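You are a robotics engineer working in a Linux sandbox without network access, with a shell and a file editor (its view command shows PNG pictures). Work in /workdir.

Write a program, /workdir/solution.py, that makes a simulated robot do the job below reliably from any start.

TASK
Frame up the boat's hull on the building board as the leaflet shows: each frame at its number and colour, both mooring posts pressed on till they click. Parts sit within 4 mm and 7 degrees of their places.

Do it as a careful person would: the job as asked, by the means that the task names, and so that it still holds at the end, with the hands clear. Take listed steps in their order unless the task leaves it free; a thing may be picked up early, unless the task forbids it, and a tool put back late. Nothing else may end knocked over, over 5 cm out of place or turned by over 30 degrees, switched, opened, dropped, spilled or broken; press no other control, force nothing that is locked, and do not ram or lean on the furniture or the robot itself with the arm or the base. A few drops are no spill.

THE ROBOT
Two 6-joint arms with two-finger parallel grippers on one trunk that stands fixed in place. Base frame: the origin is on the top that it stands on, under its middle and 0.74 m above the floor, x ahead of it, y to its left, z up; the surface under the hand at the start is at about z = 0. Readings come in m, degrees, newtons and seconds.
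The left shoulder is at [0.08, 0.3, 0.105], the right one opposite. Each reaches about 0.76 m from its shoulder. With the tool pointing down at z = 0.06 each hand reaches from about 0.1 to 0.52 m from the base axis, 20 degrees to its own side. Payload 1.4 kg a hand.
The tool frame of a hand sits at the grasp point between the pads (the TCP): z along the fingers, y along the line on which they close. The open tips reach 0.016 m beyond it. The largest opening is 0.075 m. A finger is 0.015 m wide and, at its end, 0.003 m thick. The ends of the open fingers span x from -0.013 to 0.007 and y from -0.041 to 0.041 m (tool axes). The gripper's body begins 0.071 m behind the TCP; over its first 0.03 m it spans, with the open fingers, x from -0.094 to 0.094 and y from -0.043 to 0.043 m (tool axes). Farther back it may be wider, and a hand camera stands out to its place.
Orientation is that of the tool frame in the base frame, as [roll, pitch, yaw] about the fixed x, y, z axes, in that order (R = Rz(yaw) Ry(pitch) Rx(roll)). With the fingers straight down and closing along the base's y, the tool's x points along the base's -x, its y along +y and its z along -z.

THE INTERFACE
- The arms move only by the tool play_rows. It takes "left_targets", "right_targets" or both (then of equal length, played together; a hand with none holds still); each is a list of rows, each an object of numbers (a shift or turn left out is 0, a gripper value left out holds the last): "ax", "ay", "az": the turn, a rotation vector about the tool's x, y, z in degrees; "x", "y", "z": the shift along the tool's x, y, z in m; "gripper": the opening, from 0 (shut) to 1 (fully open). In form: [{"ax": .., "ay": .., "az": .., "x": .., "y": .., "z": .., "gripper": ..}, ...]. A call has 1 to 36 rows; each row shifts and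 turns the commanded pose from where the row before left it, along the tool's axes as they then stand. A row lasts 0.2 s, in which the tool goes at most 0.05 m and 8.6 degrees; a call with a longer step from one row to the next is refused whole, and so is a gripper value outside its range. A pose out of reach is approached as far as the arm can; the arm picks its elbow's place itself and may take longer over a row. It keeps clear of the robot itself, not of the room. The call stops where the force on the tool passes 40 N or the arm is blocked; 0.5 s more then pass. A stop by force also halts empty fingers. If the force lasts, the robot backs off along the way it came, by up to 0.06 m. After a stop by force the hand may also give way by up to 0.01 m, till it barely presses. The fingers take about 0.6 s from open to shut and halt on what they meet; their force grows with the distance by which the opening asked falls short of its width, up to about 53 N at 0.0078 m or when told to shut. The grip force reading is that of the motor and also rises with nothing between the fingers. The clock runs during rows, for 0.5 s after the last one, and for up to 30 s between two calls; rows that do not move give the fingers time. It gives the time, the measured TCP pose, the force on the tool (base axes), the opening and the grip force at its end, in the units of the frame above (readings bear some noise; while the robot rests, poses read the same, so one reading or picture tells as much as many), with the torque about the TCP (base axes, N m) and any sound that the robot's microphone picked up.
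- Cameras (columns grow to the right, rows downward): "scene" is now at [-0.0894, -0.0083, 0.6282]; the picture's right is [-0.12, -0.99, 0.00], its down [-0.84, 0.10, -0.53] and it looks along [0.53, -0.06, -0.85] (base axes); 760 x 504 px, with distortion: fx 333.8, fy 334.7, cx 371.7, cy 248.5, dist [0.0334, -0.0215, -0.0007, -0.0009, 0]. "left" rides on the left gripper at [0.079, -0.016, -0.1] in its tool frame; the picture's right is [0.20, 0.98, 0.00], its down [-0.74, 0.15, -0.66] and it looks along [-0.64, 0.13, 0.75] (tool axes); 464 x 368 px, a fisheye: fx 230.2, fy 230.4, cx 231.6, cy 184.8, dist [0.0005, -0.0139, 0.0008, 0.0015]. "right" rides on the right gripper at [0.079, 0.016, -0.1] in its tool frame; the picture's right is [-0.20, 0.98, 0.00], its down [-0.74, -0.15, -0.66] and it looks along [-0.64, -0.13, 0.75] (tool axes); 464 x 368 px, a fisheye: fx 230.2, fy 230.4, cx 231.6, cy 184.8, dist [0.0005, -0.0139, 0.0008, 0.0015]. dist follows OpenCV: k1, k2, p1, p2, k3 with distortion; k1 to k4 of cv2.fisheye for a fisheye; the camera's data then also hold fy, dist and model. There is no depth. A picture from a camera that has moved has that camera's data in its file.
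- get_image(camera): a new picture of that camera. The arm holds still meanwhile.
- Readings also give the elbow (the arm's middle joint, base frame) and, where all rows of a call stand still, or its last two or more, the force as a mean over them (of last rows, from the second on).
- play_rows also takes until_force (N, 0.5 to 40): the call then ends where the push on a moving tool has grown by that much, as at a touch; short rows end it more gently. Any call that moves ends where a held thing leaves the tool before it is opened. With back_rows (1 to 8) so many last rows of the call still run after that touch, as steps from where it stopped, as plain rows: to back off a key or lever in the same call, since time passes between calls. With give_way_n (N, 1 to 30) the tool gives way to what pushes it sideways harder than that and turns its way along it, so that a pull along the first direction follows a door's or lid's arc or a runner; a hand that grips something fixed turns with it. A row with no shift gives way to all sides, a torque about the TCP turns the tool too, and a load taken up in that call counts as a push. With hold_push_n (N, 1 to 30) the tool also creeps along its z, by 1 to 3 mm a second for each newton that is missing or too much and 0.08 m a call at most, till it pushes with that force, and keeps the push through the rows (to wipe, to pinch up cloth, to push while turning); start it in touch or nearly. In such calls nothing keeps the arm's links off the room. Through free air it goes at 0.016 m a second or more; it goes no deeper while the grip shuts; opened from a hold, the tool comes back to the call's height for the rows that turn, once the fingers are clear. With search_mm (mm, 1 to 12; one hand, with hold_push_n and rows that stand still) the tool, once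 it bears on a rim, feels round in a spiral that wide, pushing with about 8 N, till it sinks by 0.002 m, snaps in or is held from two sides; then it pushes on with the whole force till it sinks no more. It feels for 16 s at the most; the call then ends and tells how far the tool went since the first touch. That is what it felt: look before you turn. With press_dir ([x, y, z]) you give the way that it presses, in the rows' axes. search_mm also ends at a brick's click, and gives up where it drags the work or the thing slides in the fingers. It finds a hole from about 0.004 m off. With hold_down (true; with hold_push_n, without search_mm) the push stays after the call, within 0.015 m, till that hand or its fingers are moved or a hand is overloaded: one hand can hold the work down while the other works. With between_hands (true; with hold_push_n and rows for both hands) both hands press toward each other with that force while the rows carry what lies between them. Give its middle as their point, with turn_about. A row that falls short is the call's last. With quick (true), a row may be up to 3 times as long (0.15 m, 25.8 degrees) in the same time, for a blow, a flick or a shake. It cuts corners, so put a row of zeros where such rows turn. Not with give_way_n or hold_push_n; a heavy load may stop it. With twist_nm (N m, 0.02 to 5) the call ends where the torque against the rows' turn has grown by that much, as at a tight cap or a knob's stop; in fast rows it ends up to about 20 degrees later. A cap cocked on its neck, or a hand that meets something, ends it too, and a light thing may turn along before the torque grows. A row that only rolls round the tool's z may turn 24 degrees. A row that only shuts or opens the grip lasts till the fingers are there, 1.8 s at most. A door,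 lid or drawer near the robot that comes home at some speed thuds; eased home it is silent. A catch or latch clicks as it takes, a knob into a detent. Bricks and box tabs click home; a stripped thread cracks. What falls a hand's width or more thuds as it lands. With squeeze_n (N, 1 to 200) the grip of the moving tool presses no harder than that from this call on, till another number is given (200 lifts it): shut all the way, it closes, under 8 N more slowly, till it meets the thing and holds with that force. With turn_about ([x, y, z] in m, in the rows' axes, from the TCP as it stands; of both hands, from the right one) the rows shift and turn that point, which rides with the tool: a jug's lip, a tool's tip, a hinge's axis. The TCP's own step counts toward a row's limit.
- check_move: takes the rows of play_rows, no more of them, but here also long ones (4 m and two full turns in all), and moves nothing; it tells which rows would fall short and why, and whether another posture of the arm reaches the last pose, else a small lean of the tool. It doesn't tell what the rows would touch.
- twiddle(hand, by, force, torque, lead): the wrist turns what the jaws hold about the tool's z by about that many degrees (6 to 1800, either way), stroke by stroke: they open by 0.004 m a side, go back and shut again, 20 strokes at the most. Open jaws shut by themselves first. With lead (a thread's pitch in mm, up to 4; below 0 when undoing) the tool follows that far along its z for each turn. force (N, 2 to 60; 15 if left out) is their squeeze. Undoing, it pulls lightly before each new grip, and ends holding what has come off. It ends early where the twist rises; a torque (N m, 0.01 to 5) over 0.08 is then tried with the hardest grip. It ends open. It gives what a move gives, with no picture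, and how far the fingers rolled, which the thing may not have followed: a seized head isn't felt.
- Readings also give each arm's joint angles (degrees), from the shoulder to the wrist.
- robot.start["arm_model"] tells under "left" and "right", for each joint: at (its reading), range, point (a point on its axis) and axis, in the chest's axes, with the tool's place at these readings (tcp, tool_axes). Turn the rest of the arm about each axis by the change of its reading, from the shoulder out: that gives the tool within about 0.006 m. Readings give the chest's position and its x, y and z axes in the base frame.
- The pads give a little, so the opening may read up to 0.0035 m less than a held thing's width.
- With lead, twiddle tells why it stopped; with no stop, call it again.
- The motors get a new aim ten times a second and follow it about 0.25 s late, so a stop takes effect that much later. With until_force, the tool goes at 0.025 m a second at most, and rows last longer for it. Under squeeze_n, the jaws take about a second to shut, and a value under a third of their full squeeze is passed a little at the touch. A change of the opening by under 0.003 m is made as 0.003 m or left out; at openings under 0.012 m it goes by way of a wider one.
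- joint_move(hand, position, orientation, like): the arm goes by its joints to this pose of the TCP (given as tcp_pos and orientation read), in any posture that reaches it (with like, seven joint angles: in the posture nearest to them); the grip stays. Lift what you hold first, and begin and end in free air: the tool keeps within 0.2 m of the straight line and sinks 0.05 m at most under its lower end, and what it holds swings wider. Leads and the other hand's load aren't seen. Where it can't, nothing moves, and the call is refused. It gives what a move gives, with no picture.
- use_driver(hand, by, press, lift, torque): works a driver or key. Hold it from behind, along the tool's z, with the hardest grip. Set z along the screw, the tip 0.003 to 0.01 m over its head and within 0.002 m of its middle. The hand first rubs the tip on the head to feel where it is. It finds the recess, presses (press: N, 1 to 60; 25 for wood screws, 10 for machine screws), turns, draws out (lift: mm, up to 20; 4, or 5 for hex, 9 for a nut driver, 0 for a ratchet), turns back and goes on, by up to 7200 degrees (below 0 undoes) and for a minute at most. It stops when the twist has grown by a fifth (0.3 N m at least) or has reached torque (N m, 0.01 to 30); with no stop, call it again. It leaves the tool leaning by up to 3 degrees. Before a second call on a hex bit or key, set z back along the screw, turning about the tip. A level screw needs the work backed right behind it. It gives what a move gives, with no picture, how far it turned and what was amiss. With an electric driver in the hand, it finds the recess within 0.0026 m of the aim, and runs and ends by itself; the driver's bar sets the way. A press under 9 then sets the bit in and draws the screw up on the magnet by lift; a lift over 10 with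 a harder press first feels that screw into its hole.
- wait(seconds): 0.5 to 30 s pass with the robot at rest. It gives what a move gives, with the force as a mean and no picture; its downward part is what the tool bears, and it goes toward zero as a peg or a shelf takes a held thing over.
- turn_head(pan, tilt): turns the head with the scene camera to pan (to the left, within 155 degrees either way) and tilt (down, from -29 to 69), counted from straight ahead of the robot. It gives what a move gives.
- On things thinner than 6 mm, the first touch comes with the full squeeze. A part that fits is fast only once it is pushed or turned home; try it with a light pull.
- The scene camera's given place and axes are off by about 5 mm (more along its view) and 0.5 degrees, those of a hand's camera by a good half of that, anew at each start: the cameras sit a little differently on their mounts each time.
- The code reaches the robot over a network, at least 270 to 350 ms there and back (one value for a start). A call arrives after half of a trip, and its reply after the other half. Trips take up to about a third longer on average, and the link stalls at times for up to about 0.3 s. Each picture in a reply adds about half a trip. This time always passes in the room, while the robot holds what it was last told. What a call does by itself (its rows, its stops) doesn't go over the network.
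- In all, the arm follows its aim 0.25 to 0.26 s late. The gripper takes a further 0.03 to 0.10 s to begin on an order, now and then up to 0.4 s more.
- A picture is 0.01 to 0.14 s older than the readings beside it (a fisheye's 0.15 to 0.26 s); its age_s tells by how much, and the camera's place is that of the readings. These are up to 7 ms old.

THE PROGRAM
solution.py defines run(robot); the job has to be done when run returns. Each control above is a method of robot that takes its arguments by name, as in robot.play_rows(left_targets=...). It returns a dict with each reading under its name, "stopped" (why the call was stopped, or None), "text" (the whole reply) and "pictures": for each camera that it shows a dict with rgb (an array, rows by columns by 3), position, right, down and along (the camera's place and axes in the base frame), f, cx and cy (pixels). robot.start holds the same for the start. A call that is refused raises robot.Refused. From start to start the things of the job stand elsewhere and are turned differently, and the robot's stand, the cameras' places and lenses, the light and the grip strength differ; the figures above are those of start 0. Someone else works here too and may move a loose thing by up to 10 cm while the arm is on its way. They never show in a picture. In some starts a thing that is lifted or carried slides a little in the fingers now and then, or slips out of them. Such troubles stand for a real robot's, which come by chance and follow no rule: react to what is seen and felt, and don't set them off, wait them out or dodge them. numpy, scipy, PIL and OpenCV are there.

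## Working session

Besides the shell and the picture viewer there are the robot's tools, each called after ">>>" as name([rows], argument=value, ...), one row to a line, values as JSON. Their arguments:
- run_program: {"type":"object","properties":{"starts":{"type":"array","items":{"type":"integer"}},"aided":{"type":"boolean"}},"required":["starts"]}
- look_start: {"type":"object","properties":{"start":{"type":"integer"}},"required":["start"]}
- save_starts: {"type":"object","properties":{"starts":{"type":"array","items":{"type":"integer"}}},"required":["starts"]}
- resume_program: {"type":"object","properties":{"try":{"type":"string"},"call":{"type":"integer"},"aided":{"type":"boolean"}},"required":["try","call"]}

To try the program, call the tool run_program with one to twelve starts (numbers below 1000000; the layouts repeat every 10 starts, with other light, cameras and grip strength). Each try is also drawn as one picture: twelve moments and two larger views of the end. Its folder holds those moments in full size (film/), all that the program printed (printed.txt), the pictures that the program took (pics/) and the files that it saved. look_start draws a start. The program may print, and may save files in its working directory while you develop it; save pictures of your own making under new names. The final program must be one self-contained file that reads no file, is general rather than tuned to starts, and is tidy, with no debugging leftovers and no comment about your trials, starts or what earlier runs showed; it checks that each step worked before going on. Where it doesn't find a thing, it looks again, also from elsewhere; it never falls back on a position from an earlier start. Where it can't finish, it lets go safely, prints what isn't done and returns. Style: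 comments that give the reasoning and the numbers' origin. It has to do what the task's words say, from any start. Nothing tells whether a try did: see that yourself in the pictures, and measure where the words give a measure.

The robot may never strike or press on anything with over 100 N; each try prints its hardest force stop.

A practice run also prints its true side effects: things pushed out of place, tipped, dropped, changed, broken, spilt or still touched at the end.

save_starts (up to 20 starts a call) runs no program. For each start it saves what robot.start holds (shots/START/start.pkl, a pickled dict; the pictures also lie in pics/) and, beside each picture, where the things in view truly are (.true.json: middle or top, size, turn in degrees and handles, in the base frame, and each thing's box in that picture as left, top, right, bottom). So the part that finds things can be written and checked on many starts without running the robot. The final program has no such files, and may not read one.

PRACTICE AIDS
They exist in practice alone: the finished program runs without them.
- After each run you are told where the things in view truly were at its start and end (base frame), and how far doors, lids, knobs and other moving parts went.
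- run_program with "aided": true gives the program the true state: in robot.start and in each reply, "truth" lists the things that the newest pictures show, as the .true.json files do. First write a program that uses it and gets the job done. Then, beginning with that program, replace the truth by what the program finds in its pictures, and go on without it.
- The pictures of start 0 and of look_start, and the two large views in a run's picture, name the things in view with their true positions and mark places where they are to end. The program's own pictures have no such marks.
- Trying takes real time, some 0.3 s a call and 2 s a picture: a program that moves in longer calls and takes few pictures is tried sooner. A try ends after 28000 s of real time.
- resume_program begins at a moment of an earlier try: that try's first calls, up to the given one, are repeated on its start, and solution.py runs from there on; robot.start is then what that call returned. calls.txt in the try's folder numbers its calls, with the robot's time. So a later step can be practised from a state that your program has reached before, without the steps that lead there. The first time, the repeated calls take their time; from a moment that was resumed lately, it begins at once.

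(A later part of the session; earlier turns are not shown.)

```bash
cd /workdir && cat src/e_kin.py src/f_find.py src/g_arm.py
```

```text
# ---------------------------------------------------------------- the arms' geometry
# Link sizes are from robot.start["arm_model"].  The joints are pan, shoulder, elbow
# (0 when straight), wrist pitch, wrist side and roll.  All of this works on stacks of poses.

UPPER_ARM, FOREARM, WRIST = 264.0, 252.24, 74.0
SHOULDER, GRASP_POINT = np.array([20.0, 0.0, 105.0]), np.array([44.0, 0.0, 166.3])
JOINT_LOW = np.array([-148, -88, 10, -74, -88, -118.0])
JOINT_HIGH = np.array([148, 118, 161, 101.7, 88, 118.0])
DOWN = pose(ay=180)


def spin(axis, angles):
    angles = np.asarray(angles, float) * DEG
    i, j = (axis + 1) % 3, (axis + 2) % 3
    result = np.tile(np.eye(4), angles.shape + (1, 1))
    result[..., i, i] = result[..., j, j] = np.cos(angles)
    result[..., j, i], result[..., i, j] = np.sin(angles), -np.sin(angles)
    return result


def pointing(heading, pitch):
    """The tool's turn with the camera opposite `heading`, and the fingers `pitch` ahead of down."""
    return spin(2, heading) @ spin(1, -np.asarray(pitch, float)) @ DOWN


def links(joints):
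    """Frames of the shoulder, elbow, wrist, wrist's side joint and tool, seen from the arm's foot."""
    q = np.moveaxis(np.asarray(joints, float), -1, 0)
    shoulder = spin(2, q[0]) @ pose(*SHOULDER) @ spin(1, q[1])
    elbow = shoulder @ pose(z=UPPER_ARM) @ spin(1, q[2])
    wrist = elbow @ pose(z=FOREARM) @ spin(1, q[3])
    side = wrist @ pose(z=WRIST) @ DOWN @ spin(0, q[4])
    return shoulder, elbow, wrist, side, side @ spin(2, q[5]) @ DOWN @ pose(*GRASP_POINT)


def solve(tools):
    """Joints for tool poses seen from the arm's foot; the elbow is straight where they are too far."""
    centre = tools[..., :3, 3] - tools[..., :3, :3] @ GRASP_POINT
    pan = np.arctan2(centre[..., 1], centre[..., 0]) / DEG
    rest = spin(2, -pan) @ tools @ DOWN
    lean = np.arctan2(rest[..., 0, 2], rest[..., 2, 2]) + np.pi
    out = np.hypot(centre[..., 0], centre[..., 1]) - SHOULDER[0] - WRIST * np.sin(lean)
    up = centre[..., 2] - SHOULDER[2] - WRIST * np.cos(lean)
    elbow = np.arccos(np.clip((out ** 2 + up ** 2 - UPPER_ARM ** 2 - FOREARM ** 2) / (2 * UPPER_ARM * FOREARM), -1, 1))
    shoulder = np.arctan2(out, up) - np.arctan2(FOREARM * np.sin(elbow), UPPER_ARM + FOREARM * np.cos(elbow))
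    return np.stack([pan * DEG, shoulder, elbow, lean - shoulder - elbow, np.arcsin(np.clip(-rest[..., 1, 2], -1, 1)),
                     np.arctan2(rest[..., 1, 0], rest[..., 1, 1])], -1) / DEG


def leeway(joints):
    """Degrees to the nearest joint limit."""
    return np.minimum(joints - JOINT_LOW, JOINT_HIGH - joints).min(-1)


# ---------------------------------------------------------------- finding things
# With no idea where a thing is, its coloured silhouette is tried, at every turn,
# on each patch of its colour.  The edge fit then gives the exact place.

def hue_of(logs):
    return logs[..., [0, 2]] - logs[..., 1:2]


class Search:
    """A picture's colours, balanced on the green table, and the things already known in it."""

    def __init__(self, view):
        self.view, self.eye = view, view.node.world()[:3, 3]
        self.pixels = np.stack(np.meshgrid(*map(np.arange, view.size)), -1)
        self.rays = view.rays(self.pixels)
        logs = np.log(view.smooth + 10)
        table, some = PAINT_LOG[TABLE], logs[self.rays[..., 2] < -0.5][::5]
        for width in (0.12, 0.08, 0.05, 0.05):  # the commonest hue near green is the table's
            weight = np.exp(-0.5 * (((hue_of(some) - hue_of(table)) / width) ** 2).sum(-1))
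            table = weight @ some / weight.sum()
        self.logs = logs - (table - PAINT_LOG[TABLE]).astype(np.float32)
        self.maps = np.stack([self.likeness(self.logs, paint) for paint in range(len(PAINTS))])
        self.maps[:, ~view.inside(self.pixels, 1)] = 0
        self.known, self.taken = [], np.zeros(view.size[::-1], bool)

    @staticmethod
    def likeness(logs, paint):
        """0 to 1.  Shade darkens a face by up to two thirds and takes some of its colour."""
        wanted = hue_of(PAINT_LOG[paint])
        hue = np.linalg.norm(hue_of(logs) - wanted, axis=-1) / (0.1 + 0.17 * norm(wanted))
        light = logs.mean(-1) - PAINT_LOG[paint].mean()
        light /= np.where(light > 0, 0.5, 0.45 if paint == PAINT_INDEX["white"] else 0.8)
        return (1 / (1 + 0.25 * (hue ** 2 + light ** 2) ** 2)).astype(np.float32)

    def claim(self, bodies):
        self.known += bodies
        self.taken |= (cast(self.eye, self.rays.reshape(-1, 3), bodies)[2] > 0).reshape(self.taken.shape)

    def slide(self, root, bodies, reach):
        """The best score of the silhouette as it slides over the table, and the pose for it."""
        corners = self.view.project(np.vstack([apply(body.world(), body.shape.corners) for body in bodies]))
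        low, high = corners.min(0), corners.max(0)
        pitch = max(1.0, np.sqrt((high - low).prod() / 1200))
        grid = np.stack(np.meshgrid(*[np.arange(a - 3 * pitch, b + 3 * pitch, pitch) for a, b in zip(low, high)]), -1)
        rays = self.view.rays(grid.reshape(-1, 2))
        depth, paint, _ = cast(self.eye, rays, bodies)
        own = (paint != TABLE).reshape(grid.shape[:2]).astype(np.uint8)
        rim = (cv2.dilate(own, np.ones((5, 5))) > cv2.dilate(own, np.ones((2, 2)))).ravel()
        counts = np.bincount(paint)[paint]
        weight = np.where(paint != TABLE, counts ** -0.3, 0)  # small patches of another colour tell much
        weight = 0.65 * weight / max(weight.sum(), 1e-9) + 0.35 * rim / max(rim.sum(), 1)
        used = np.nonzero(weight)[0]
        steps = np.linspace(-reach, reach, 11)
        shifts = np.stack([*np.meshgrid(steps, steps), np.zeros((11, 11))], -1).reshape(-1, 3)
        middle = apply(bodies[0].world(), bodies[0].shape.corners.mean(0))
        moved = grid.reshape(-1, 2)[used] + (self.view.project(middle + shifts) - self.view.project(middle))[:, None]
        x, y = np.moveaxis(np.rint(moved).astype(int).clip(0, self.view.size - 1), -1, 0)
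        scores = np.where(self.taken[y, x], 0.45, self.maps[paint[used], y, x]) @ weight[used]
        return scores.max(), shifted(root.local, shifts[scores.argmax()])

    def patches(self, paint, size, height, count):
        """Places within the arms' reach where the paint stands out from its surroundings."""
        x, y = np.meshgrid(np.arange(-40.0, 760, 3), np.arange(-800.0, 800, 3))
        places = np.stack([x, y, np.full(x.shape, height)], -1)
        pixels = self.view.project(places)
        seen = self.view.sample(pixels, self.maps[PAINT_INDEX[paint]] * ~self.taken) * self.view.inside(pixels, 1)
        rating = cv2.GaussianBlur(seen, (0, 0), size / 12) - 0.8 * cv2.GaussianBlur(seen, (0, 0), size / 4)
        for _ in range(count):
            best = np.unravel_index(rating.argmax(), rating.shape)
            yield places[best] * [1, 1, 0]
            rating[np.hypot(x - x[best], y - y[best]) < size * 0.7] = -1

    def locate(self, root, bodies, paint, period=360, count=5):
        """Put `root`, which carries the bodies, where they show best; returns the score (0 to 1)."""
        root.local = np.eye(4)
        corners = np.vstack([apply(body.world(), body.shape.corners) for body in bodies])
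        middle, extent = (corners.min(0) + corners.max(0)) / 2, np.ptp(corners, axis=0)
        size, pitch = np.sqrt(extent[:2].prod()), np.clip(2400 / extent[:2].max(), 8, 20)
        centring, results = pose(-middle[0], -middle[1]), []

        def best_of(poses, reach):
            tried = []
            for root.local in poses:
                tried.append(self.slide(root, bodies, reach))
            return max(tried, key=lambda result: result[0])

        for place in self.patches(paint, size, middle[2], count):
            results.append(best_of([pose(*place, az=yaw) @ centring for yaw in np.arange(0, period, pitch)], size / 3))
        results = sorted(results, key=lambda result: -result[0])[:3]
        if period == 360:  # only details tell the two ends of a long thing apart
            results.append((0, results[0][1] @ inv(centring) @ pose(az=180) @ centring))
        for k, (_, rough) in enumerate(results):
            turns = [0] if period == 1 else np.linspace(-0.6, 0.6, 5) * pitch
            _, rough = best_of([rough @ inv(centring) @ pose(az=yaw) @ centring for yaw in turns], size / 10)
            root.expect(rough, on_table(4, pitch / 3))
            shown = fit([self.view], bodies, bodies + self.known, [root], reach=6).support(*bodies)[0]
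            results[k] = (self.slide(root, bodies, 1)[0] * (0.5 + 0.5 * shown), root.local)
        score, found = max(results, key=lambda result: result[0])
        root.expect(found)
        return score

    def colour_at(self, points):
        return np.median(self.view.sample(self.view.project(points)[None], self.logs)[0], 0)

    def clutter(self):
        """Masks, over the table's cells, of whatever else lies there and of the tall white cards."""
        pixels = self.view.project(CELLS)
        unknown = 1 - cv2.dilate(self.taken.astype(np.uint8), np.ones((7, 7)))
        greenish = np.linalg.norm(hue_of(self.logs) - hue_of(PAINT_LOG[TABLE]), axis=-1) < 0.17
        low = cv2.morphologyEx(~greenish * unknown, cv2.MORPH_OPEN, np.ones((3, 3)))
        white = cv2.blur(self.maps[PAINT_INDEX["white"]] * unknown, (25, 25)) > 0.45
        tall = cv2.morphologyEx(low, cv2.MORPH_OPEN, np.ones((15, 15))) * cv2.dilate(white * low, np.ones((21, 21)))
        robot = (CELLS[..., 0] < 110) | (np.hypot(CELLS[..., 0] - 60, np.abs(CELLS[..., 1]) - 320) < 110)
        low, tall = (self.view.sample(pixels, mask.astype(np.float32)) > 0.5 for mask in (low, tall))
        return low & ~robot, tall & (CELLS[..., 0] > 300)  # nearer white is the robot's own


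def on_table(shift, yaw):
    """The doubt of a thing that stands flat on something level."""
    return [shift, shift, 0.05, 0.03, 0.03, yaw]


CELL = 4.0
CELLS = np.stack([*np.meshgrid(np.arange(-100, 900, CELL), np.arange(-900, 900, CELL), indexing="ij"),
                  np.zeros((250, 450))], -1)
# ---------------------------------------------------------------- the arms
# A finger's thickness and far edge at five levels of the tool's z, measured in the
# hand cameras' pictures.  Its near face lies at x = 7.
FINGER = np.array([(16, 2.5, -4.2), (0, 4.3, -20.8), (-16, 7.3, -33.8), (-34, 14.2, -49), (-50, 19.9, -60)])
FULL_OPENING = 75.0
PARKED = np.array([115, 0, 75, 95, 0, 0.0])       # folded, beside and behind the work
OUT_OF_SIGHT = np.array([135, 28, 42, 97, 0, 0.0])  # hides none of the table from the scene camera


def finger_shell(sign):
    """The two faces of a finger that a hand camera sees; their edges tell where the camera sits."""
    front = [(0, 16)] + [(sign * thick, z) for z, thick, _ in FINGER] + [(0, -50)]
    inner = [(6.8, 16)] + [(far, z) for z, _, far in FINGER] + [(6.8, -50)]
    return Shape([Solid(front, 0, 6.8, 7, "hand"), Solid(inner, 1, -0.1, 0.1, "hand")])


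def finger_bulk(sign):
    """A little more than all that a finger and its slide can hide."""
    solids = [box((-94, 9), (-sign * 40, sign * 26), (-90, -47), "hand")]
    levels = np.linspace(16, -50, 9)
    thick, far = (np.interp(-levels, -FINGER[:, 0], FINGER[:, k]) for k in (1, 2))
    for k in range(8):
        outline = [(7.3, levels[k] + 0.3), (far[k] - 0.5, levels[k] + 0.3), (far[k + 1] - 0.5, levels[k + 1]), (7.3, levels[k + 1])]
        solids.append(Solid(outline, 1, *sorted((-sign * 0.3, sign * thick[k + 1])), "hand"))
    return Shape(solids)


def hand_balls(sign, opening):
    """Balls (x, y, z, radius) in the tool's frame that stand for the hand in checks for room."""
    balls = []
    for z in (14.7, 10, 5, 0, -8, -16, -25, -34, -43):
        thick, far = (np.interp(-z, -FINGER[:, 0], FINGER[:, k]) for k in (1, 2))
        radius, splay = thick / 2, (16 - z) * 0.04
        balls += [(x, side * (opening / 2 + radius + splay), z, radius) for side in (1, -1)
                  for x in np.linspace(far + radius, 7 - radius, 2 if z > 3 else 3)]
    balls += [(x, y, -72, 16) for x in (-80, -55, -30, -6) for y in (-29, 0, 29)]
    balls += [(-44, 0, z, 34) for z in (-105, -140, -175)]
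    return np.array(balls + [(20, -5 * sign, -114, 15), (50, -10 * sign, -108, 16), (85, -17 * sign, -107, 23)])


def camera_pose(picture):
    axes = Rotation.from_matrix(np.array([picture["right"], picture["down"], picture["along"]]).T)
    return pose(*np.array(picture["position"]) * 1000, *axes.as_rotvec(degrees=True))


class Arm:
    """An arm's readings and command, and what the pictures have taught about its errors.

    The readings are off by a few degrees in the joints.  Those offsets, and the foot's place
    relative to the board, are learnt by a Kalman filter; `fix` is what is left over at one place."""

    def __init__(self, robot, side):
        self.robot, self.side, self.sign = robot, side, 1 if side == "left" else -1
        self.foot = pose(60, 300 * self.sign)
        self.error, self.error_doubt = np.zeros(9), np.diag(np.square([1.5, 1, 1, 2.5, 1.5, 3.5, 6, 6, 1.5]))
        self.fix, self.fresh, self.held = np.eye(4), True, None
        self.tool = Node(np.eye(4))
        self.palm = Node(np.eye(4), parent=self.tool)
        self.shells = [Node(np.eye(4), None, self.tool, finger_shell(sign)) for sign in (1, -1)]
        self.fingers = [Node(np.eye(4), None, self.tool, finger_bulk(sign)) for sign in (1, -1)]
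        self.note(robot.start)
        self.aim = self.joints
        self.mount = inv(self.foot @ links(self.joints)[-1]) @ camera_pose(robot.start["pictures"][side])
        self.camera = Node(self.mount, [2, 2, 3.4, 0.3, 0.3, 0.3], self.tool)

    def note(self, reply):
        self.reply = reply
        turned = Rotation.from_euler("xyz", reply[self.side + "_orientation"], degrees=True)
        reading = pose(*np.array(reply[self.side + "_tcp_pos"]) * 1000, *turned.as_rotvec(degrees=True))
        self.joints = solve(inv(self.foot) @ reading)
        self.tool.local = self.true_pose(self.joints) @ self.fix
        self.opening = reply[self.side + "_width"] * 1000
        for shell, finger, sign in zip(self.shells, self.fingers, (1, -1)):
            # The fingers splay by 2.5 degrees, so that their tips meet first.
            shell.local = finger.local = pose(0, sign * (self.opening / 2 - 0.2), 16, sign * 2.5) @ pose(z=-16)

    def true_pose(self, joints, error=None):
        error = self.error if error is None else error
        return shifted(self.foot, error[6:]) @ links(joints + error[:6])[-1]

    def joints_for(self, tools):
        return solve(inv(shifted(self.foot, self.error[6:])) @ tools @ inv(self.fix)) - self.error[:6]

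    def picture(self):
        """A view from the hand camera, with the tool expected where the readings put it."""
        picture = self.robot.get_image(camera=self.side)["pictures"][self.side]
        self.joints = solve(inv(self.foot) @ camera_pose(picture) @ inv(self.mount))
        slopes = self.slopes()
        # Play in the gears: about 0.25 degrees in the wrist, less in the large joints.
        play = np.diag(np.square([0.12, 0.12, 0.12, 0.3, 0.3, 0.3, 0.6, 0.6, 0.6]))
        doubt = slopes @ (play + self.error_doubt * self.fresh) @ slopes.T
        self.tool.expect(self.true_pose(self.joints) @ self.fix, doubt)
        return View(picture, self.camera)

    def slopes(self):
        back = inv(self.true_pose(self.joints))
        return np.stack([step_of(back @ self.true_pose(self.joints, self.error + nudge)) * 100
                         for nudge in np.eye(9) * 0.01], 1)

    def learn(self, result):
        """Take over the tool pose that a fit found."""
        if self.fresh:
            gain = self.error_doubt @ self.slopes().T @ np.linalg.inv(self.tool.doubt)
            self.error = self.error + gain @ step_of(inv(self.tool.prior) @ self.tool.local)
            self.error_doubt = self.error_doubt - gain @ (self.tool.doubt - result.spread(self.tool)) @ gain.T
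            self.error_doubt += np.diag(np.square([0.05] * 6 + [0.3] * 3))  # they change with posture
        self.fix, self.fresh = inv(self.true_pose(self.joints)) @ self.tool.local, False

    def balls(self, joints, opening, load=None):
        """Centres (in the room) and radii of the hand's and the links' balls, for a stack of joints."""
        frames = [shifted(self.foot, self.error[6:]) @ frame for frame in links(joints + self.error[:6])]
        hand = hand_balls(self.sign, opening)
        if load is not None:
            hand = np.vstack([hand, np.insert(load, 3, 2, 1)])
        centres = [np.einsum("nij,kj->nki", frames[4][:, :3, :3], hand[:, :3]) + frames[4][:, None, :3, 3]]
        for one, other, count in ((3, 2, 2), (2, 1, 5), (1, 0, 5)):
            share = np.arange(count)[:, None] / count
            centres.append(frames[one][:, None, :3, 3] * (1 - share) + frames[other][:, None, :3, 3] * share)
        return np.concatenate(centres, 1), np.concatenate([hand[:, 3], np.full(12, 40.0)])

    def play(self, path, pace=40.0, rest=0, opening=None, **options):
        """Take the command through these joints in rows of at most `pace` mm; False if it was stopped."""
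        corners = np.array([self.aim, *path])
        fine = np.vstack([np.linspace(one, other, 8, endpoint=False) for one, other in zip(corners, corners[1:])]
                         + [corners[-1:]])
        effort = [max(norm(step[:3]) / pace, norm(step[3:]) / min(pace / 2, 7.5)) for step in self.steps(fine)]
        effort = np.cumsum([0] + effort) + np.arange(len(fine)) * 1e-9
        marks = np.linspace(0, effort[-1], int(np.ceil(effort[-1])) + 1)
        aims = np.stack([np.interp(marks, effort, joint) for joint in fine.T], 1)
        rows = [dict(zip(("x", "y", "z", "ax", "ay", "az"), map(float, step * [1e-3, 1e-3, 1e-3, 1, 1, 1])))
                for step in self.steps(aims)] + [{} for _ in range(rest)]
        if opening is not None:
            rows = rows or [{}]
            rows[0]["gripper"] = float(np.clip(opening / FULL_OPENING, 0, 1))
        self.aim = corners[-1]
        for first in range(0, len(rows), 36):
            self.note(self.robot.play_rows(**{self.side + "_targets": rows[first:first + 36]}, **options))
            if self.reply["stopped"] or "out of reach" in self.reply["text"]:
                self.aim = self.joints  # the robot then counts on from where it is
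                return False
        return True

    @staticmethod
    def steps(joints):
        tools = links(joints)[-1]
        return [step_of(inv(one) @ other) for one, other in zip(tools, tools[1:])]

    def line(self, goal):
        """Joints along the straight line from where the tool is commanded to be to a true pose."""
        start = self.true_pose(self.aim) @ self.fix
        step = step_of(inv(start) @ goal)
        shares = np.linspace(0, 1, 2 + int(norm(step[:3]) / 15))[1:]
        return list(self.joints_for(np.array([start @ pose(*step * share) for share in shares])))


class Room:
    """All that the arms must keep clear of."""

    def __init__(self):
        self.bodies, self.gaps = [], None

    def set_clutter(self, masks):
        self.gaps = [cv2.distanceTransform((~mask).astype(np.uint8), cv2.DIST_L2, 5) * CELL - CELL / 2 for mask in masks]

    def distance(self, points, limits, without=()):
        """How far the points are from everything, as far as their limits."""
        x, y, z = points.T
        result = np.minimum(limits, np.hypot(x, y) - 45)  # the camera's mast
        if self.gaps:
            def gap(kind, ahead):
                cells = np.rint((np.stack([ahead, y]) - CELLS[0, 0, :2, None]) / CELL).astype(int)
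                return self.gaps[kind][cells[0].clip(0, len(CELLS) - 1), cells[1].clip(0, CELLS.shape[1] - 1)]

            # The low things on the table are at most 50 mm high; the cards lean back by about 30 degrees.
            result = np.minimum(result, np.hypot(gap(0, x), (z - 50).clip(0)))
            result = np.minimum(result, np.hypot(gap(1, x - 0.5 * z), (z - 260).clip(0)))
        for body in self.bodies:
            if body not in without:
                result = body.shape.distance(apply(inv(body.world()), points), result)
        return result

    def clearance(self, arm, joints, opening, load=None, without=(), floor=0.0, enough=30.0):
        """The least gap between the arm and anything else, for each of a stack of joints."""
        centres, radii = arm.balls(joints, opening, load)
        limits = np.minimum(radii + enough, centres[..., 2] - floor)
        limits[:, -12:] = radii[-12:] + enough
        for y in (300, -300):  # the other arm's foot, and the hand against its own
            column = np.linalg.norm(centres - np.clip(centres, [60, y, 0], [60, y, 130 if y * arm.sign > 0 else 400]), axis=-1)
            count = len(radii) - (5 if y * arm.sign > 0 else 0)
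            limits[:, :count] = np.minimum(limits, column - 70)[:, :count]
        upper_arm = np.linalg.norm(centres[:, :-12, None] - centres[:, None, -5:], axis=-1).min(-1) - 50
        limits[:, :-12] = np.minimum(limits[:, :-12], upper_arm)
        gaps = self.distance(centres.reshape(-1, 3), limits.ravel(), without).reshape(limits.shape)
        return (gaps - radii).min(1)
```

```bash
cd /workdir && cat src/h_plan.py src/i_job.py dev/harness.py
```

```text
# ---------------------------------------------------------------- parts and grips

PITCHES = np.arange(-15.0, 61.0, 5.0)


class Grips:
    """The ways to hold a kind of part: tool poses in the part's frame, each with a price.

    The pads are to meet it at height `level`, and no finger may reach below `floor`."""

    def __init__(self, places, headings, level, floor, widths):
        rows = []
        for (x, y, price), (heading, width), pitch in itertools.product(places, zip(headings, itertools.cycle(widths)), PITCHES):
            rise = 5.6 * abs(np.sin(pitch * DEG))  # half the tip's width
            ahead = (level - floor - rise) * np.tan(pitch * DEG) * 0.6
            tip = pose(x, y, floor + rise, az=heading) @ pose(ahead) @ pointing(0, pitch)
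            rows.append((tip @ pose(-1.4, 0, -16), width, price + (max(pitch - 25, -pitch, 0) / 15) ** 2))
        self.poses, self.widths, self.prices = map(np.array, zip(*rows))


class Seat:
    """A place for a part, in the frame of what bears it (None for the table).

    The part first meets its bearer `depth` above the place, and is clear of its neighbours `rise` above it."""

    def __init__(self, bearer, local, depth, rise):
        self.bearer, self.local, self.depth, self.rise = bearer, local, depth, rise

    def world(self):
        return self.local if self.bearer is None else self.bearer.world() @ self.local


class Part(Node):
    """A loose part; it looks the same after a turn by `period` (1 for a round one)."""

    def __init__(self, name, shape, grips, paint, period, home):
        super().__init__(np.eye(4), on_table(1, 1), None, shape)
        self.name, self.grips, self.paint, self.period, self.home = name, grips, paint, period, home
        self.ways = np.array([pose(az=yaw) for yaw in range(0, 360, max(period, 30))])
        self.seat, self.done = None, False

    def rest_in(self, seat, doubt):
        self.seat, self.parent = seat, seat.bearer
        self.expect(seat.local, doubt)

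    def error(self, seat):
        """The step from the seat to where the part is, the nearest way round."""
        step = min((step_of(inv(seat.world()) @ self.world() @ way) for way in self.ways), key=lambda step: abs(step[5]))
        return step * [1, 1, 1, 1, 1, self.period > 1]


def make_parts(board):
    """The parts in the leaflet's order, each with its home."""
    keel = Part("keel", keel_shape(), Grips([(x, 0, (x / 50) ** 2) for x in range(-120, 121, 40)], (0, 180), 28, 16, [6]),
                "wood", 360, Seat(board, pose(z=BOARD_TOP), 42, 55))
    parts = [keel]
    grips = Grips([(0, y, (y / 10) ** 2) for y in (-14, -7, 0, 7, 14)], (90, 270), 48, 38, [4])
    for k, x in enumerate(STATIONS):
        parts.append(Part(f"frame {k + 1}", frame_shape(k), grips, "wood", 180, Seat(keel, pose(x, 0, 6), 34, 70)))
    grips = Grips([(x, 0, (x / 5) ** 2) for x in (-3, 0, 3)], (0, 180), 20, 14, [36])
    for name, paint, x in (("servo bed", "navy", -40), ("motor bed", "copper", 0), ("ballast saddle", "lead", 40)):
        parts.append(Part(name, bed_shape(paint), grips, paint, 180, Seat(keel, pose(x, 0, 30), 10, 48)))
    grips = Grips([(x, 0, (x / 70) ** 2) for x in (-120, -80, 80, 120)], (0, 180), 5, -2, [8])
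    for name, y in (("far stringer", NOTCH_Y), ("near stringer", -NOTCH_Y)):
        parts.append(Part(name, stringer_shape(), grips, "cedar", 180, Seat(keel, pose(0, y, 56), 10, 25)))
    for name, end in (("afterdeck", -1), ("foredeck", 1)):
        grips = Grips([(-end * 44.8, 0, 0)], (0, 90, 180, 270), 11, 5.5, [26, 27.6])
        parts.append(Part(name, deck_shape(end), grips, "deck", 360, Seat(keel, pose(end * PEG_X, 0, SHEER), 15, 30)))
    grips = Grips([(0, 0, 0)], range(0, 360, 30), 13, 5, [16.8])
    for name, end in (("stern post", -1), ("bow post", 1)):
        parts.append(Part(name, post_shape(), grips, "brass", 1, Seat(keel, pose(end * PEG_X, 0, 70), 11, 25)))
    return parts


OPEN_GAP, RELEASE_GAP = 5.0, 2.5  # between each finger and the part, before taking it and after letting go
LOOK_HEIGHT = 40.0


def strain(room, arm, part, places, rise, gap, chosen=None):
    """For each of the part's poses and each grip, the price of the hand's lack of room there.

    8 mm of room are plenty; near a joint's limit, a degree counts as a millimetre."""
    tools = places[:, None] @ part.grips.poses
    heights = np.array([0, 12, max(rise, LOOK_HEIGHT)])
    joints = np.stack([arm.joints_for(pose(z=height) @ tools) for height in heights])
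    ease = np.minimum(leeway(joints).min(0) - 2, 8.0)
    if chosen is not None:
        ease[:, ~chosen] = 0
    for width in set(part.grips.widths):
        some = (ease > 0) & (part.grips.widths == width)
        if some.any():
            gaps = room.clearance(arm, joints[:, some].reshape(-1, 6), width + 2 * gap, without=[part], floor=-2, enough=8)
            ease[some] = np.minimum(ease[some], gaps.reshape(len(heights), -1).min(0))
    return np.where(ease > 0, (8 - ease) ** 2 / 8 + 3 / (ease + 0.2).clip(0.2), np.inf)


def plan(room, arms, part, stops):
    """The arm, grip, seat and way round for the part's next move.

    That is its home where one grip serves both ends, else one of the `stops()` on the way."""
    def puts(seat, chosen):
        return [strain(room, arm, part, seat.world() @ part.ways, seat.rise, RELEASE_GAP, mask) for arm, mask in zip(arms, chosen)]

    def best(starts, ends):
        prices = np.array([start + end + part.grips.prices for start, end in zip(starts, ends)])
        return prices.min(), *np.unravel_index(prices.argmin(), prices.shape)

    takes = [strain(room, arm, part, part.world()[None], part.seat.rise, OPEN_GAP) for arm in arms]
    homes = puts(part.home, [None, None])
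    moves = [(*best(takes, homes), part.home)]
    if moves[0][0] > STOP_PRICE + 4:
        for stop in stops():
            there = [strain(room, arm, part, stop.world()[None], stop.rise, OPEN_GAP, np.isfinite(home).any(0))
                     for arm, home in zip(arms, homes)]
            onward = best(there, homes)[0]
            if np.isfinite(onward):
                price, *move = best(takes, puts(stop, [np.isfinite(take[0]) for take in takes]))
                moves.append((price + onward + STOP_PRICE, *move, stop))
    price, arm, way, grip, seat = min(moves, key=lambda move: move[0])
    return (arms[arm], grip, seat, part.ways[way]) if np.isfinite(price) else None


STOP_PRICE = 10.0


def route(room, arm, goal, opening):
    """Joints from here to the goal, with the shoulder raising the hand over what lies between."""
    load = None
    if arm.held:
        load = apply(inv(arm.tool.world()) @ arm.held.world(), arm.held.shape.points[::12])
    ways = np.linspace(arm.aim, goal, 3 + int(np.abs(goal - arm.aim).max() / 6))
    lifts = np.arange(0, 64, 3.0)
    grid = ways[:, None] - lifts[:, None] * np.eye(6)[1]
    # Nothing that may have been overlooked on the table is higher than 70 mm.
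    gaps = room.clearance(arm, grid.reshape(-1, 6), opening, load, [arm.held], floor=70).reshape(len(ways), -1)
    wanted = np.minimum(gaps.max(1, keepdims=True) - 1, 25)
    needed = lifts[(gaps >= wanted).argmax(1)]
    needed = np.max([np.roll(np.pad(needed, 1, "edge"), shift)[1:-1] for shift in (-1, 0, 1)], 0)
    needed = np.minimum(np.maximum.accumulate(needed), np.maximum.accumulate(needed[::-1])[::-1])
    return [*(ways - needed[:, None] * np.eye(6)[1]), goal]
# ---------------------------------------------------------------- the job

class Mishap(Exception):
    """A step did not work out; the part has to be found and tried again."""


class Job:
    def __init__(self, robot):
        self.robot, self.room = robot, Room()
        self.arms = [Arm(robot, side) for side in ("left", "right")]
        self.board = Node(np.eye(4), shape=board_shape())
        self.stand = Node(np.eye(4), shape=stand_shape())
        self.racks = [Node(np.eye(4), shape=rack_shape()) for _ in range(2)]
        self.slots = [Seat(rack, pose(k * RACK_PITCH, 0, 10), 11, 66) for rack in self.racks for k in range(4)]
        self.parts = make_parts(self.board)
        self.keel, self.frames, self.stringers = self.parts[0], self.parts[1:9], self.parts[12:14]

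    # ---- getting about

    def park(self, arm, posture=PARKED):
        """Fold the arm and swing it aside; only there does it stretch out, if at all."""
        parked, posture = (joints * [arm.sign, 1, 1, 1, 1, 1] for joints in (PARKED, posture))
        path = []
        if arm.aim[0] * arm.sign < PARKED[0] - 5:
            path = route(self.room, arm, np.append(np.clip(arm.aim[0], -50, 50), PARKED[1:]), arm.opening) + [parked]
        if path or np.abs(arm.aim - posture).max() > 3:
            arm.play(path + [posture], 48)

    def travel(self, arm, goal, opening=None):
        """Go by a safe way to a true tool pose."""
        for other in self.arms:
            if other is not arm:
                self.park(other)
        arm.fix, arm.fresh = np.eye(4), True
        arm.note(arm.reply)
        joints = arm.joints_for(goal)
        if arm.aim[0] * arm.sign > PARKED[0] - 5:
            self.park(arm)
            arm.play([np.append(arm.sign * 50, PARKED[1:])], 48)
        path = route(self.room, arm, joints, max(arm.opening, opening or 0))
        if not arm.play(path, 32 if arm.held else 42, 1, opening):
            raise Mishap(f"the {arm.side} arm was stopped on its way ({arm.reply['stopped']})")

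    # ---- the overview

    def overview(self, pan=0):
        for arm in self.arms:
            self.park(arm, OUT_OF_SIGHT)
        self.robot.turn_head(pan=pan, tilt=52)
        picture = self.robot.get_image(camera="scene")["pictures"]["scene"]
        return Search(View(picture, Node(camera_pose(picture))))

    def survey(self):
        """Find the board, the stand and the racks with all that is in them."""
        search = self.overview()
        score = search.locate(self.board, [self.board], "white")
        search.claim([self.board])
        self.keel.rest_in(Seat(self.stand, pose(-8.5, 0, 8), 14, 24), on_table(1.5, 0.3))
        for stringer, (x, y) in zip(self.stringers, ((2.9, -39), (-3.1, -79))):
            stringer.rest_in(Seat(self.stand, pose(x, y, 18), 2, 15), on_table(2, 0.7))
        bodies = [self.stand, self.keel] + self.stringers
        scores = [score, search.locate(self.stand, bodies, "wood", count=4)]
        search.claim(bodies)
        blank = Shape(self.frames[1].shape.solids[:1])
        for rack in self.racks:
            bodies = [rack] + [Node(slot.local, None, rack, blank) for slot in self.slots[:4]]
            scores.append(search.locate(rack, bodies, "wood", 180, 4))
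            search.claim(bodies)
        # Which frame is in which slot shows in the coloured patch at its top.
        patch = np.stack(np.meshgrid([-1.0, 1], [-6, -2, 2, 6], [55, 59]), -1).reshape(-1, 3)
        seen = np.array([search.colour_at(apply(slot.world(), patch)) for slot in self.slots])
        misfit = seen - PAINT_LOG[[PAINT_INDEX[colour] for colour in COLOURS]][:, None]
        misfit = (hue_of(misfit) ** 2).sum(-1) + 0.5 * misfit.mean(-1) ** 2
        for frame, slot in zip(self.frames, linear_sum_assignment(misfit)[1]):
            frame.rest_in(self.slots[slot], [0.4, 1.5, 0.1, 0.5, 2, 0.5])
        self.room.bodies = [self.board, self.stand, *self.racks, self.keel, *self.frames, *self.stringers]
        log("survey", np.round(scores, 2), linear_sum_assignment(misfit)[1] , step_of(self.board.local))
        self.find_loose(Search(search.view))

    def find_loose(self, search):
        """Find the parts that lie on the bare table, and map what else is there."""
        loose = [part for part in self.parts if part.seat is None or part.seat.bearer is None]
        self.room.bodies = [body for body in self.room.bodies if body not in loose]
        search.claim(self.room.bodies)
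        for part in sorted(loose, key=lambda part: -np.ptp(part.shape.corners, axis=0).max()):
            part.parent = part.seat = None
            score = search.locate(part, [part], part.paint, part.period, 6)
            log("found", part.name, round(score, 2), step_of(part.local)[[0, 1, 5]])
            if score > 0.55:
                part.rest_in(Seat(None, part.local, 0, 15), on_table(2, 3))
                search.claim([part])
                self.room.bodies.append(part)
        self.room.set_clutter(search.clutter())

    # ---- close looks

    def look(self, arm, targets, loose):
        """Fit the tool's pose and those of the `loose` nodes to a new picture of the hand's camera."""
        view = arm.picture()
        for node in loose:
            node.expect(node.local)
        return fit([view], targets, self.room.bodies + arm.fingers, [arm.tool] + loose)

    def boat(self):
        return [body for body in self.room.bodies if self.board in body.chain()]

    def calibrate(self, arm):
        """Learn where the camera sits from the fingers, and the joints' offsets from the board."""
        for k, (x, heading, pitch) in enumerate(((-40, 0, 35), (-110, 25, 25), (0, -55, 30))):
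            tool = self.board.world() @ pose(arm.sign * x, -25, 110 - 10 * k, az=90) @ pointing(arm.sign * heading, pitch)
            tool = max((shifted(tool, [-back, 0, 0]) for back in range(0, 90, 10)),
                       key=lambda tool: min(leeway(arm.joints_for(tool)), 8))
            self.travel(arm, tool, (75, 45, 20)[k])
            view = arm.picture()
            bodies = self.room.bodies + arm.shells
            if k == 0:
                fit([view], arm.shells, bodies, [arm.camera])
            result = fit([view], [self.board], self.room.bodies + arm.fingers, [arm.tool], tries=8)
            result = fit([view], [self.board] + arm.shells, bodies, [arm.tool, arm.camera], 5)
            log("calibrate", arm.side, result.support(self.board), result.support(*arm.shells))
            if result.support(self.board)[0] > 0.6:
                arm.learn(result)
                arm.camera.expect(arm.camera.local, result.spread(arm.camera) + np.diag([0.1] * 3 + [0.001] * 3))
            log("   ", arm.error, step_of(inv(arm.mount) @ arm.camera.local))

    def sight(self, arm, part, first):
        """Measure a part that is about to be taken."""
        root = part.chain()[-1]
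        family = [body for body in self.room.bodies if root in body.chain()]
        if root is not self.board:
            root.expect(root.local, on_table(6, 2.5 if root is not part else 5) if first else on_table(1, 1))
        result = self.look(arm, family, list(dict.fromkeys(node for node in (root, part) if node is not self.board)))
        share, count = result.support(part)
        log("sight", part.name, result.support(part), result.support(*family), step_of(inv(root.prior) @ root.local), step_of(inv(part.prior) @ part.local))
        if share < 0.5 or count < 12:
            raise Mishap(f"the {part.name} is not where it was seen")
        arm.learn(result)

    def watch(self, arm):
        """Measure the held part and, near it, the boat."""
        part = arm.held
        result = self.look(arm, self.boat() + [part], [arm.palm])
        log("watch", result.support(part), result.support(self.board), "tool", step_of(inv(arm.tool.prior) @ arm.tool.local), "palm", step_of(arm.palm.local))
        arm.learn(result)

    # ---- handling

    def take(self, arm, part, grip):
        hold, width = part.grips.poses[grip], part.grips.widths[grip]
        self.travel(arm, pose(z=LOOK_HEIGHT) @ part.world() @ hold, width + 2 * OPEN_GAP)
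        self.sight(arm, part, True)
        above = part.shape.high[2] - apply(hold, [0, 0, 16])[2] + 8 if part is not self.keel else 32
        arm.play(arm.line(pose(z=above) @ part.world() @ hold), 15, 1)
        self.sight(arm, part, False)
        if not arm.play(arm.line(part.world() @ hold), 6, until_force=18):
            raise Mishap(f"the fingers met something on the way to the {part.name}")
        self.sight(arm, part, False)
        off = step_of(inv(part.world() @ hold) @ arm.tool.world())
        arm.play([], rest=2, opening=0)
        log("closed", arm.opening, "off", off)
        # The pads centre the part and square it up; the rest stays as it was seen.
        arm.palm.expect(np.eye(4), [1.2, 0.4, 1.2, 0.8, 1.5, 0.6])
        part.parent, arm.held = arm.palm, part
        part.expect(inv(hold @ pose(off[0], 0, off[2], 0, off[4], 0)))
        rise, part.seat = part.seat.rise, None
        if not arm.play(arm.line(pose(z=rise) @ arm.tool.world()), 10):
            raise Mishap(f"the {part.name} did not come free")

    def carry_to(self, arm, place):
        """The tool pose that brings the held part to a place."""
        return place @ inv(arm.held.world()) @ arm.tool.world()

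    def put(self, arm, part, seat, way):
        def place(height):
            return pose(z=height) @ seat.world() @ way

        self.travel(arm, self.carry_to(arm, place(seat.rise)))
        self.watch(arm)
        arm.play(arm.line(self.carry_to(arm, place(seat.depth + 5))), 10, 1)
        for _ in range(3):
            self.watch(arm)
            log("hover", part.error(seat))
            arm.play([arm.aim + 0.8 * (arm.joints_for(self.carry_to(arm, place(seat.depth + 4))) - arm.joints)], 10, 1)
        self.watch(arm)
        log("hover", part.error(seat))
        for _ in range(4):
            down = [float(value) for value in -arm.tool.world()[2, :3]]
            arm.play([], rest=3, hold_push_n=10, search_mm=5, press_dir=down)
            arm.aim = arm.joints
            log("search", part.error(seat))
            self.watch(arm)
            log("   seen", part.error(seat))
            if part.error(seat)[2] < 2:
                break
        arm.play([], rest=2, opening=arm.opening + 2 * RELEASE_GAP + 3)
        local = inv(seat.bearer.world()) @ part.world()
        part.rest_in(seat, [1.5, 1.5, 3, 2, 2, 2])
        part.expect(local)
        arm.held = None
        arm.play(arm.line(pose(z=35) @ arm.tool.world()), 12, 1)
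        self.sight(arm, part, False)
        log("RESULT", part.name, part.error(seat))
        part.doubt = np.diag(np.square([0.4, 0.4, 0.2, 0.3, 0.3, 0.3]))
        part.done = seat is part.home

    def stops(self, part):
        return []

    def build(self):
        if not self.room.bodies:
            self.survey()
            for arm in self.arms:
                self.calibrate(arm)
        for part in self.parts[:3]:
            while not part.done:
                checkpoint(self)
                move = plan(self.room, self.arms, part, lambda: self.stops(part))
                if move is None:
                    break
                arm, grip, seat, way = move
                log("PLAN", part.name, arm.side, PITCHES[grip % len(PITCHES)], apply(part.grips.poses[grip], [0, 0, 10]))
                self.take(arm, part, grip)
                self.put(arm, part, seat, way)


# ================= development harness (not part of the final program)
import pickle, glob, os, sys, time, traceback, io
np.set_printoptions(precision=1, suppress=True, linewidth=220)
DEV = dict(calls=0, time=0.0, looks=0, tape=[], robot=None)
def fmt(a):
    if isinstance(a, tuple): return '(' + ','.join(fmt(b) for b in a) + ')'
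    if isinstance(a, float): return f'{a:.2f}'
    if isinstance(a, np.ndarray) and a.ndim == 1 and a.dtype.kind == 'f': return '[' + ' '.join(f'{x:.1f}' if abs(a).max() > 1 else f'{x:.2f}' for x in a) + ']'
    return str(a)
def log(*a):
    with open('log.txt', 'a') as f: f.write(f"{DEV['time']:.0f} #{DEV['calls']} L{DEV['looks']} " + ' '.join(fmt(b) for b in a) + '\n')
class Tap:
    def __init__(self, robot):
        DEV['robot'] = robot; self.start = robot.start; self.Refused = robot.Refused
    def __reduce__(self): return (str, ('tap',))
    def __getattr__(self, name):
        def call(**kw):
            r = getattr(DEV['robot'], name)(**kw); DEV['calls'] += 1; DEV['time'] = r.get('time') or DEV['time']
            with open('tape.pkl', 'ab') as f: pickle.dump((name, kw, dict(r)), f)
            extra = [l for l in r['text'].split('\n') if not l.startswith(('left_', 'right_', 'chest', 'head', 'time'))] if name != 'get_image' else []
            if extra and (r.get('stopped') or len(extra) > 1 or len(extra[0]) > 45): log('  TEXT', extra)
            return r
        return call
class Pk(pickle.Pickler):
    def persistent_id(self, o):
        if isinstance(o, type) and globals().get(o.__name__) is o and o.__module__ == Job.__module__: return o.__name__
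class Un(pickle.Unpickler):
    def persistent_load(self, n): return globals()[n]
def ckname(r): return 'ck_%.1f_%s.pkl' % (r['time'], '_'.join('%d' % round(x * 1e4) for x in list(r['left_tcp_pos']) + list(r['right_tcp_pos'])))
def checkpoint(job):
    r = DEV['robot'].play_rows(left_targets=[{}]); DEV['calls'] += 1
    with open('tape.pkl', 'ab') as f: pickle.dump(('checkpoint', {}, dict(r)), f)
    for a in job.arms: a.reply = {k: v for k, v in a.reply.items() if k != 'pictures'}
    with open(ckname(r), 'wb') as f: Pk(f).dump((job, DEV['calls'], DEV['looks']))
    log('CHECKPOINT call', DEV['calls'], 'cpu', time.process_time())
_fit = fit
def fit(views, targets, bodies, free, reach=None, tries=3):
    DEV['depth'] = DEV.get('depth', 0) + 1
    try: res = _fit(views, targets, bodies, free, reach, tries)
    finally: DEV['depth'] -= 1
    if views[0].fisheye and not DEV['depth']:
        DEV['looks'] += 1; sc = 2; e = res.sets[0]; moved = e.linearise([])[0]
        im = cv2.resize((255 * (views[0].rgb[..., ::-1] / 255) ** 0.75).astype(np.uint8), None, fx=sc, fy=sc, interpolation=cv2.INTER_CUBIC)
        for p, q in zip(e.pixel + moved[:, None] * e.normal, res.agreed):
            cv2.circle(im, tuple(np.round(((p + 0.5) * sc - 0.5) * 16).astype(int)), 14, (0, 255, 0) if q > 0.15 else (0, 0, 255), -1, cv2.LINE_AA, 4)
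        cv2.putText(im, 'L%d' % DEV['looks'], (5, 25), 0, 0.8, (0, 255, 255), 2)
        os.makedirs('L', exist_ok=True); cv2.imwrite('L/%d.jpg' % DEV['looks'], im, [cv2.IMWRITE_JPEG_QUALITY, 85])
    return res
def run(robot):
    cv2.setNumThreads(1)
    tap = Tap(robot)
    with open('tape.pkl', 'ab') as f: pickle.dump(('start', {}, dict(robot.start)), f)
    if robot.start['time'] > 1:
        job, DEV['calls'], DEV['looks'] = Un(open(glob.glob('/workdir/runs/*/' + ckname(robot.start))[0], 'rb')).load()
        job.robot = tap
        for a in job.arms: a.robot = tap
        if 'refresh' in globals(): refresh(job)
    else: job = Job(tap)
    try: job.build()
    except Exception as e:
        log('CRASH', traceback.format_exc()); print('CRASH', repr(e))
```

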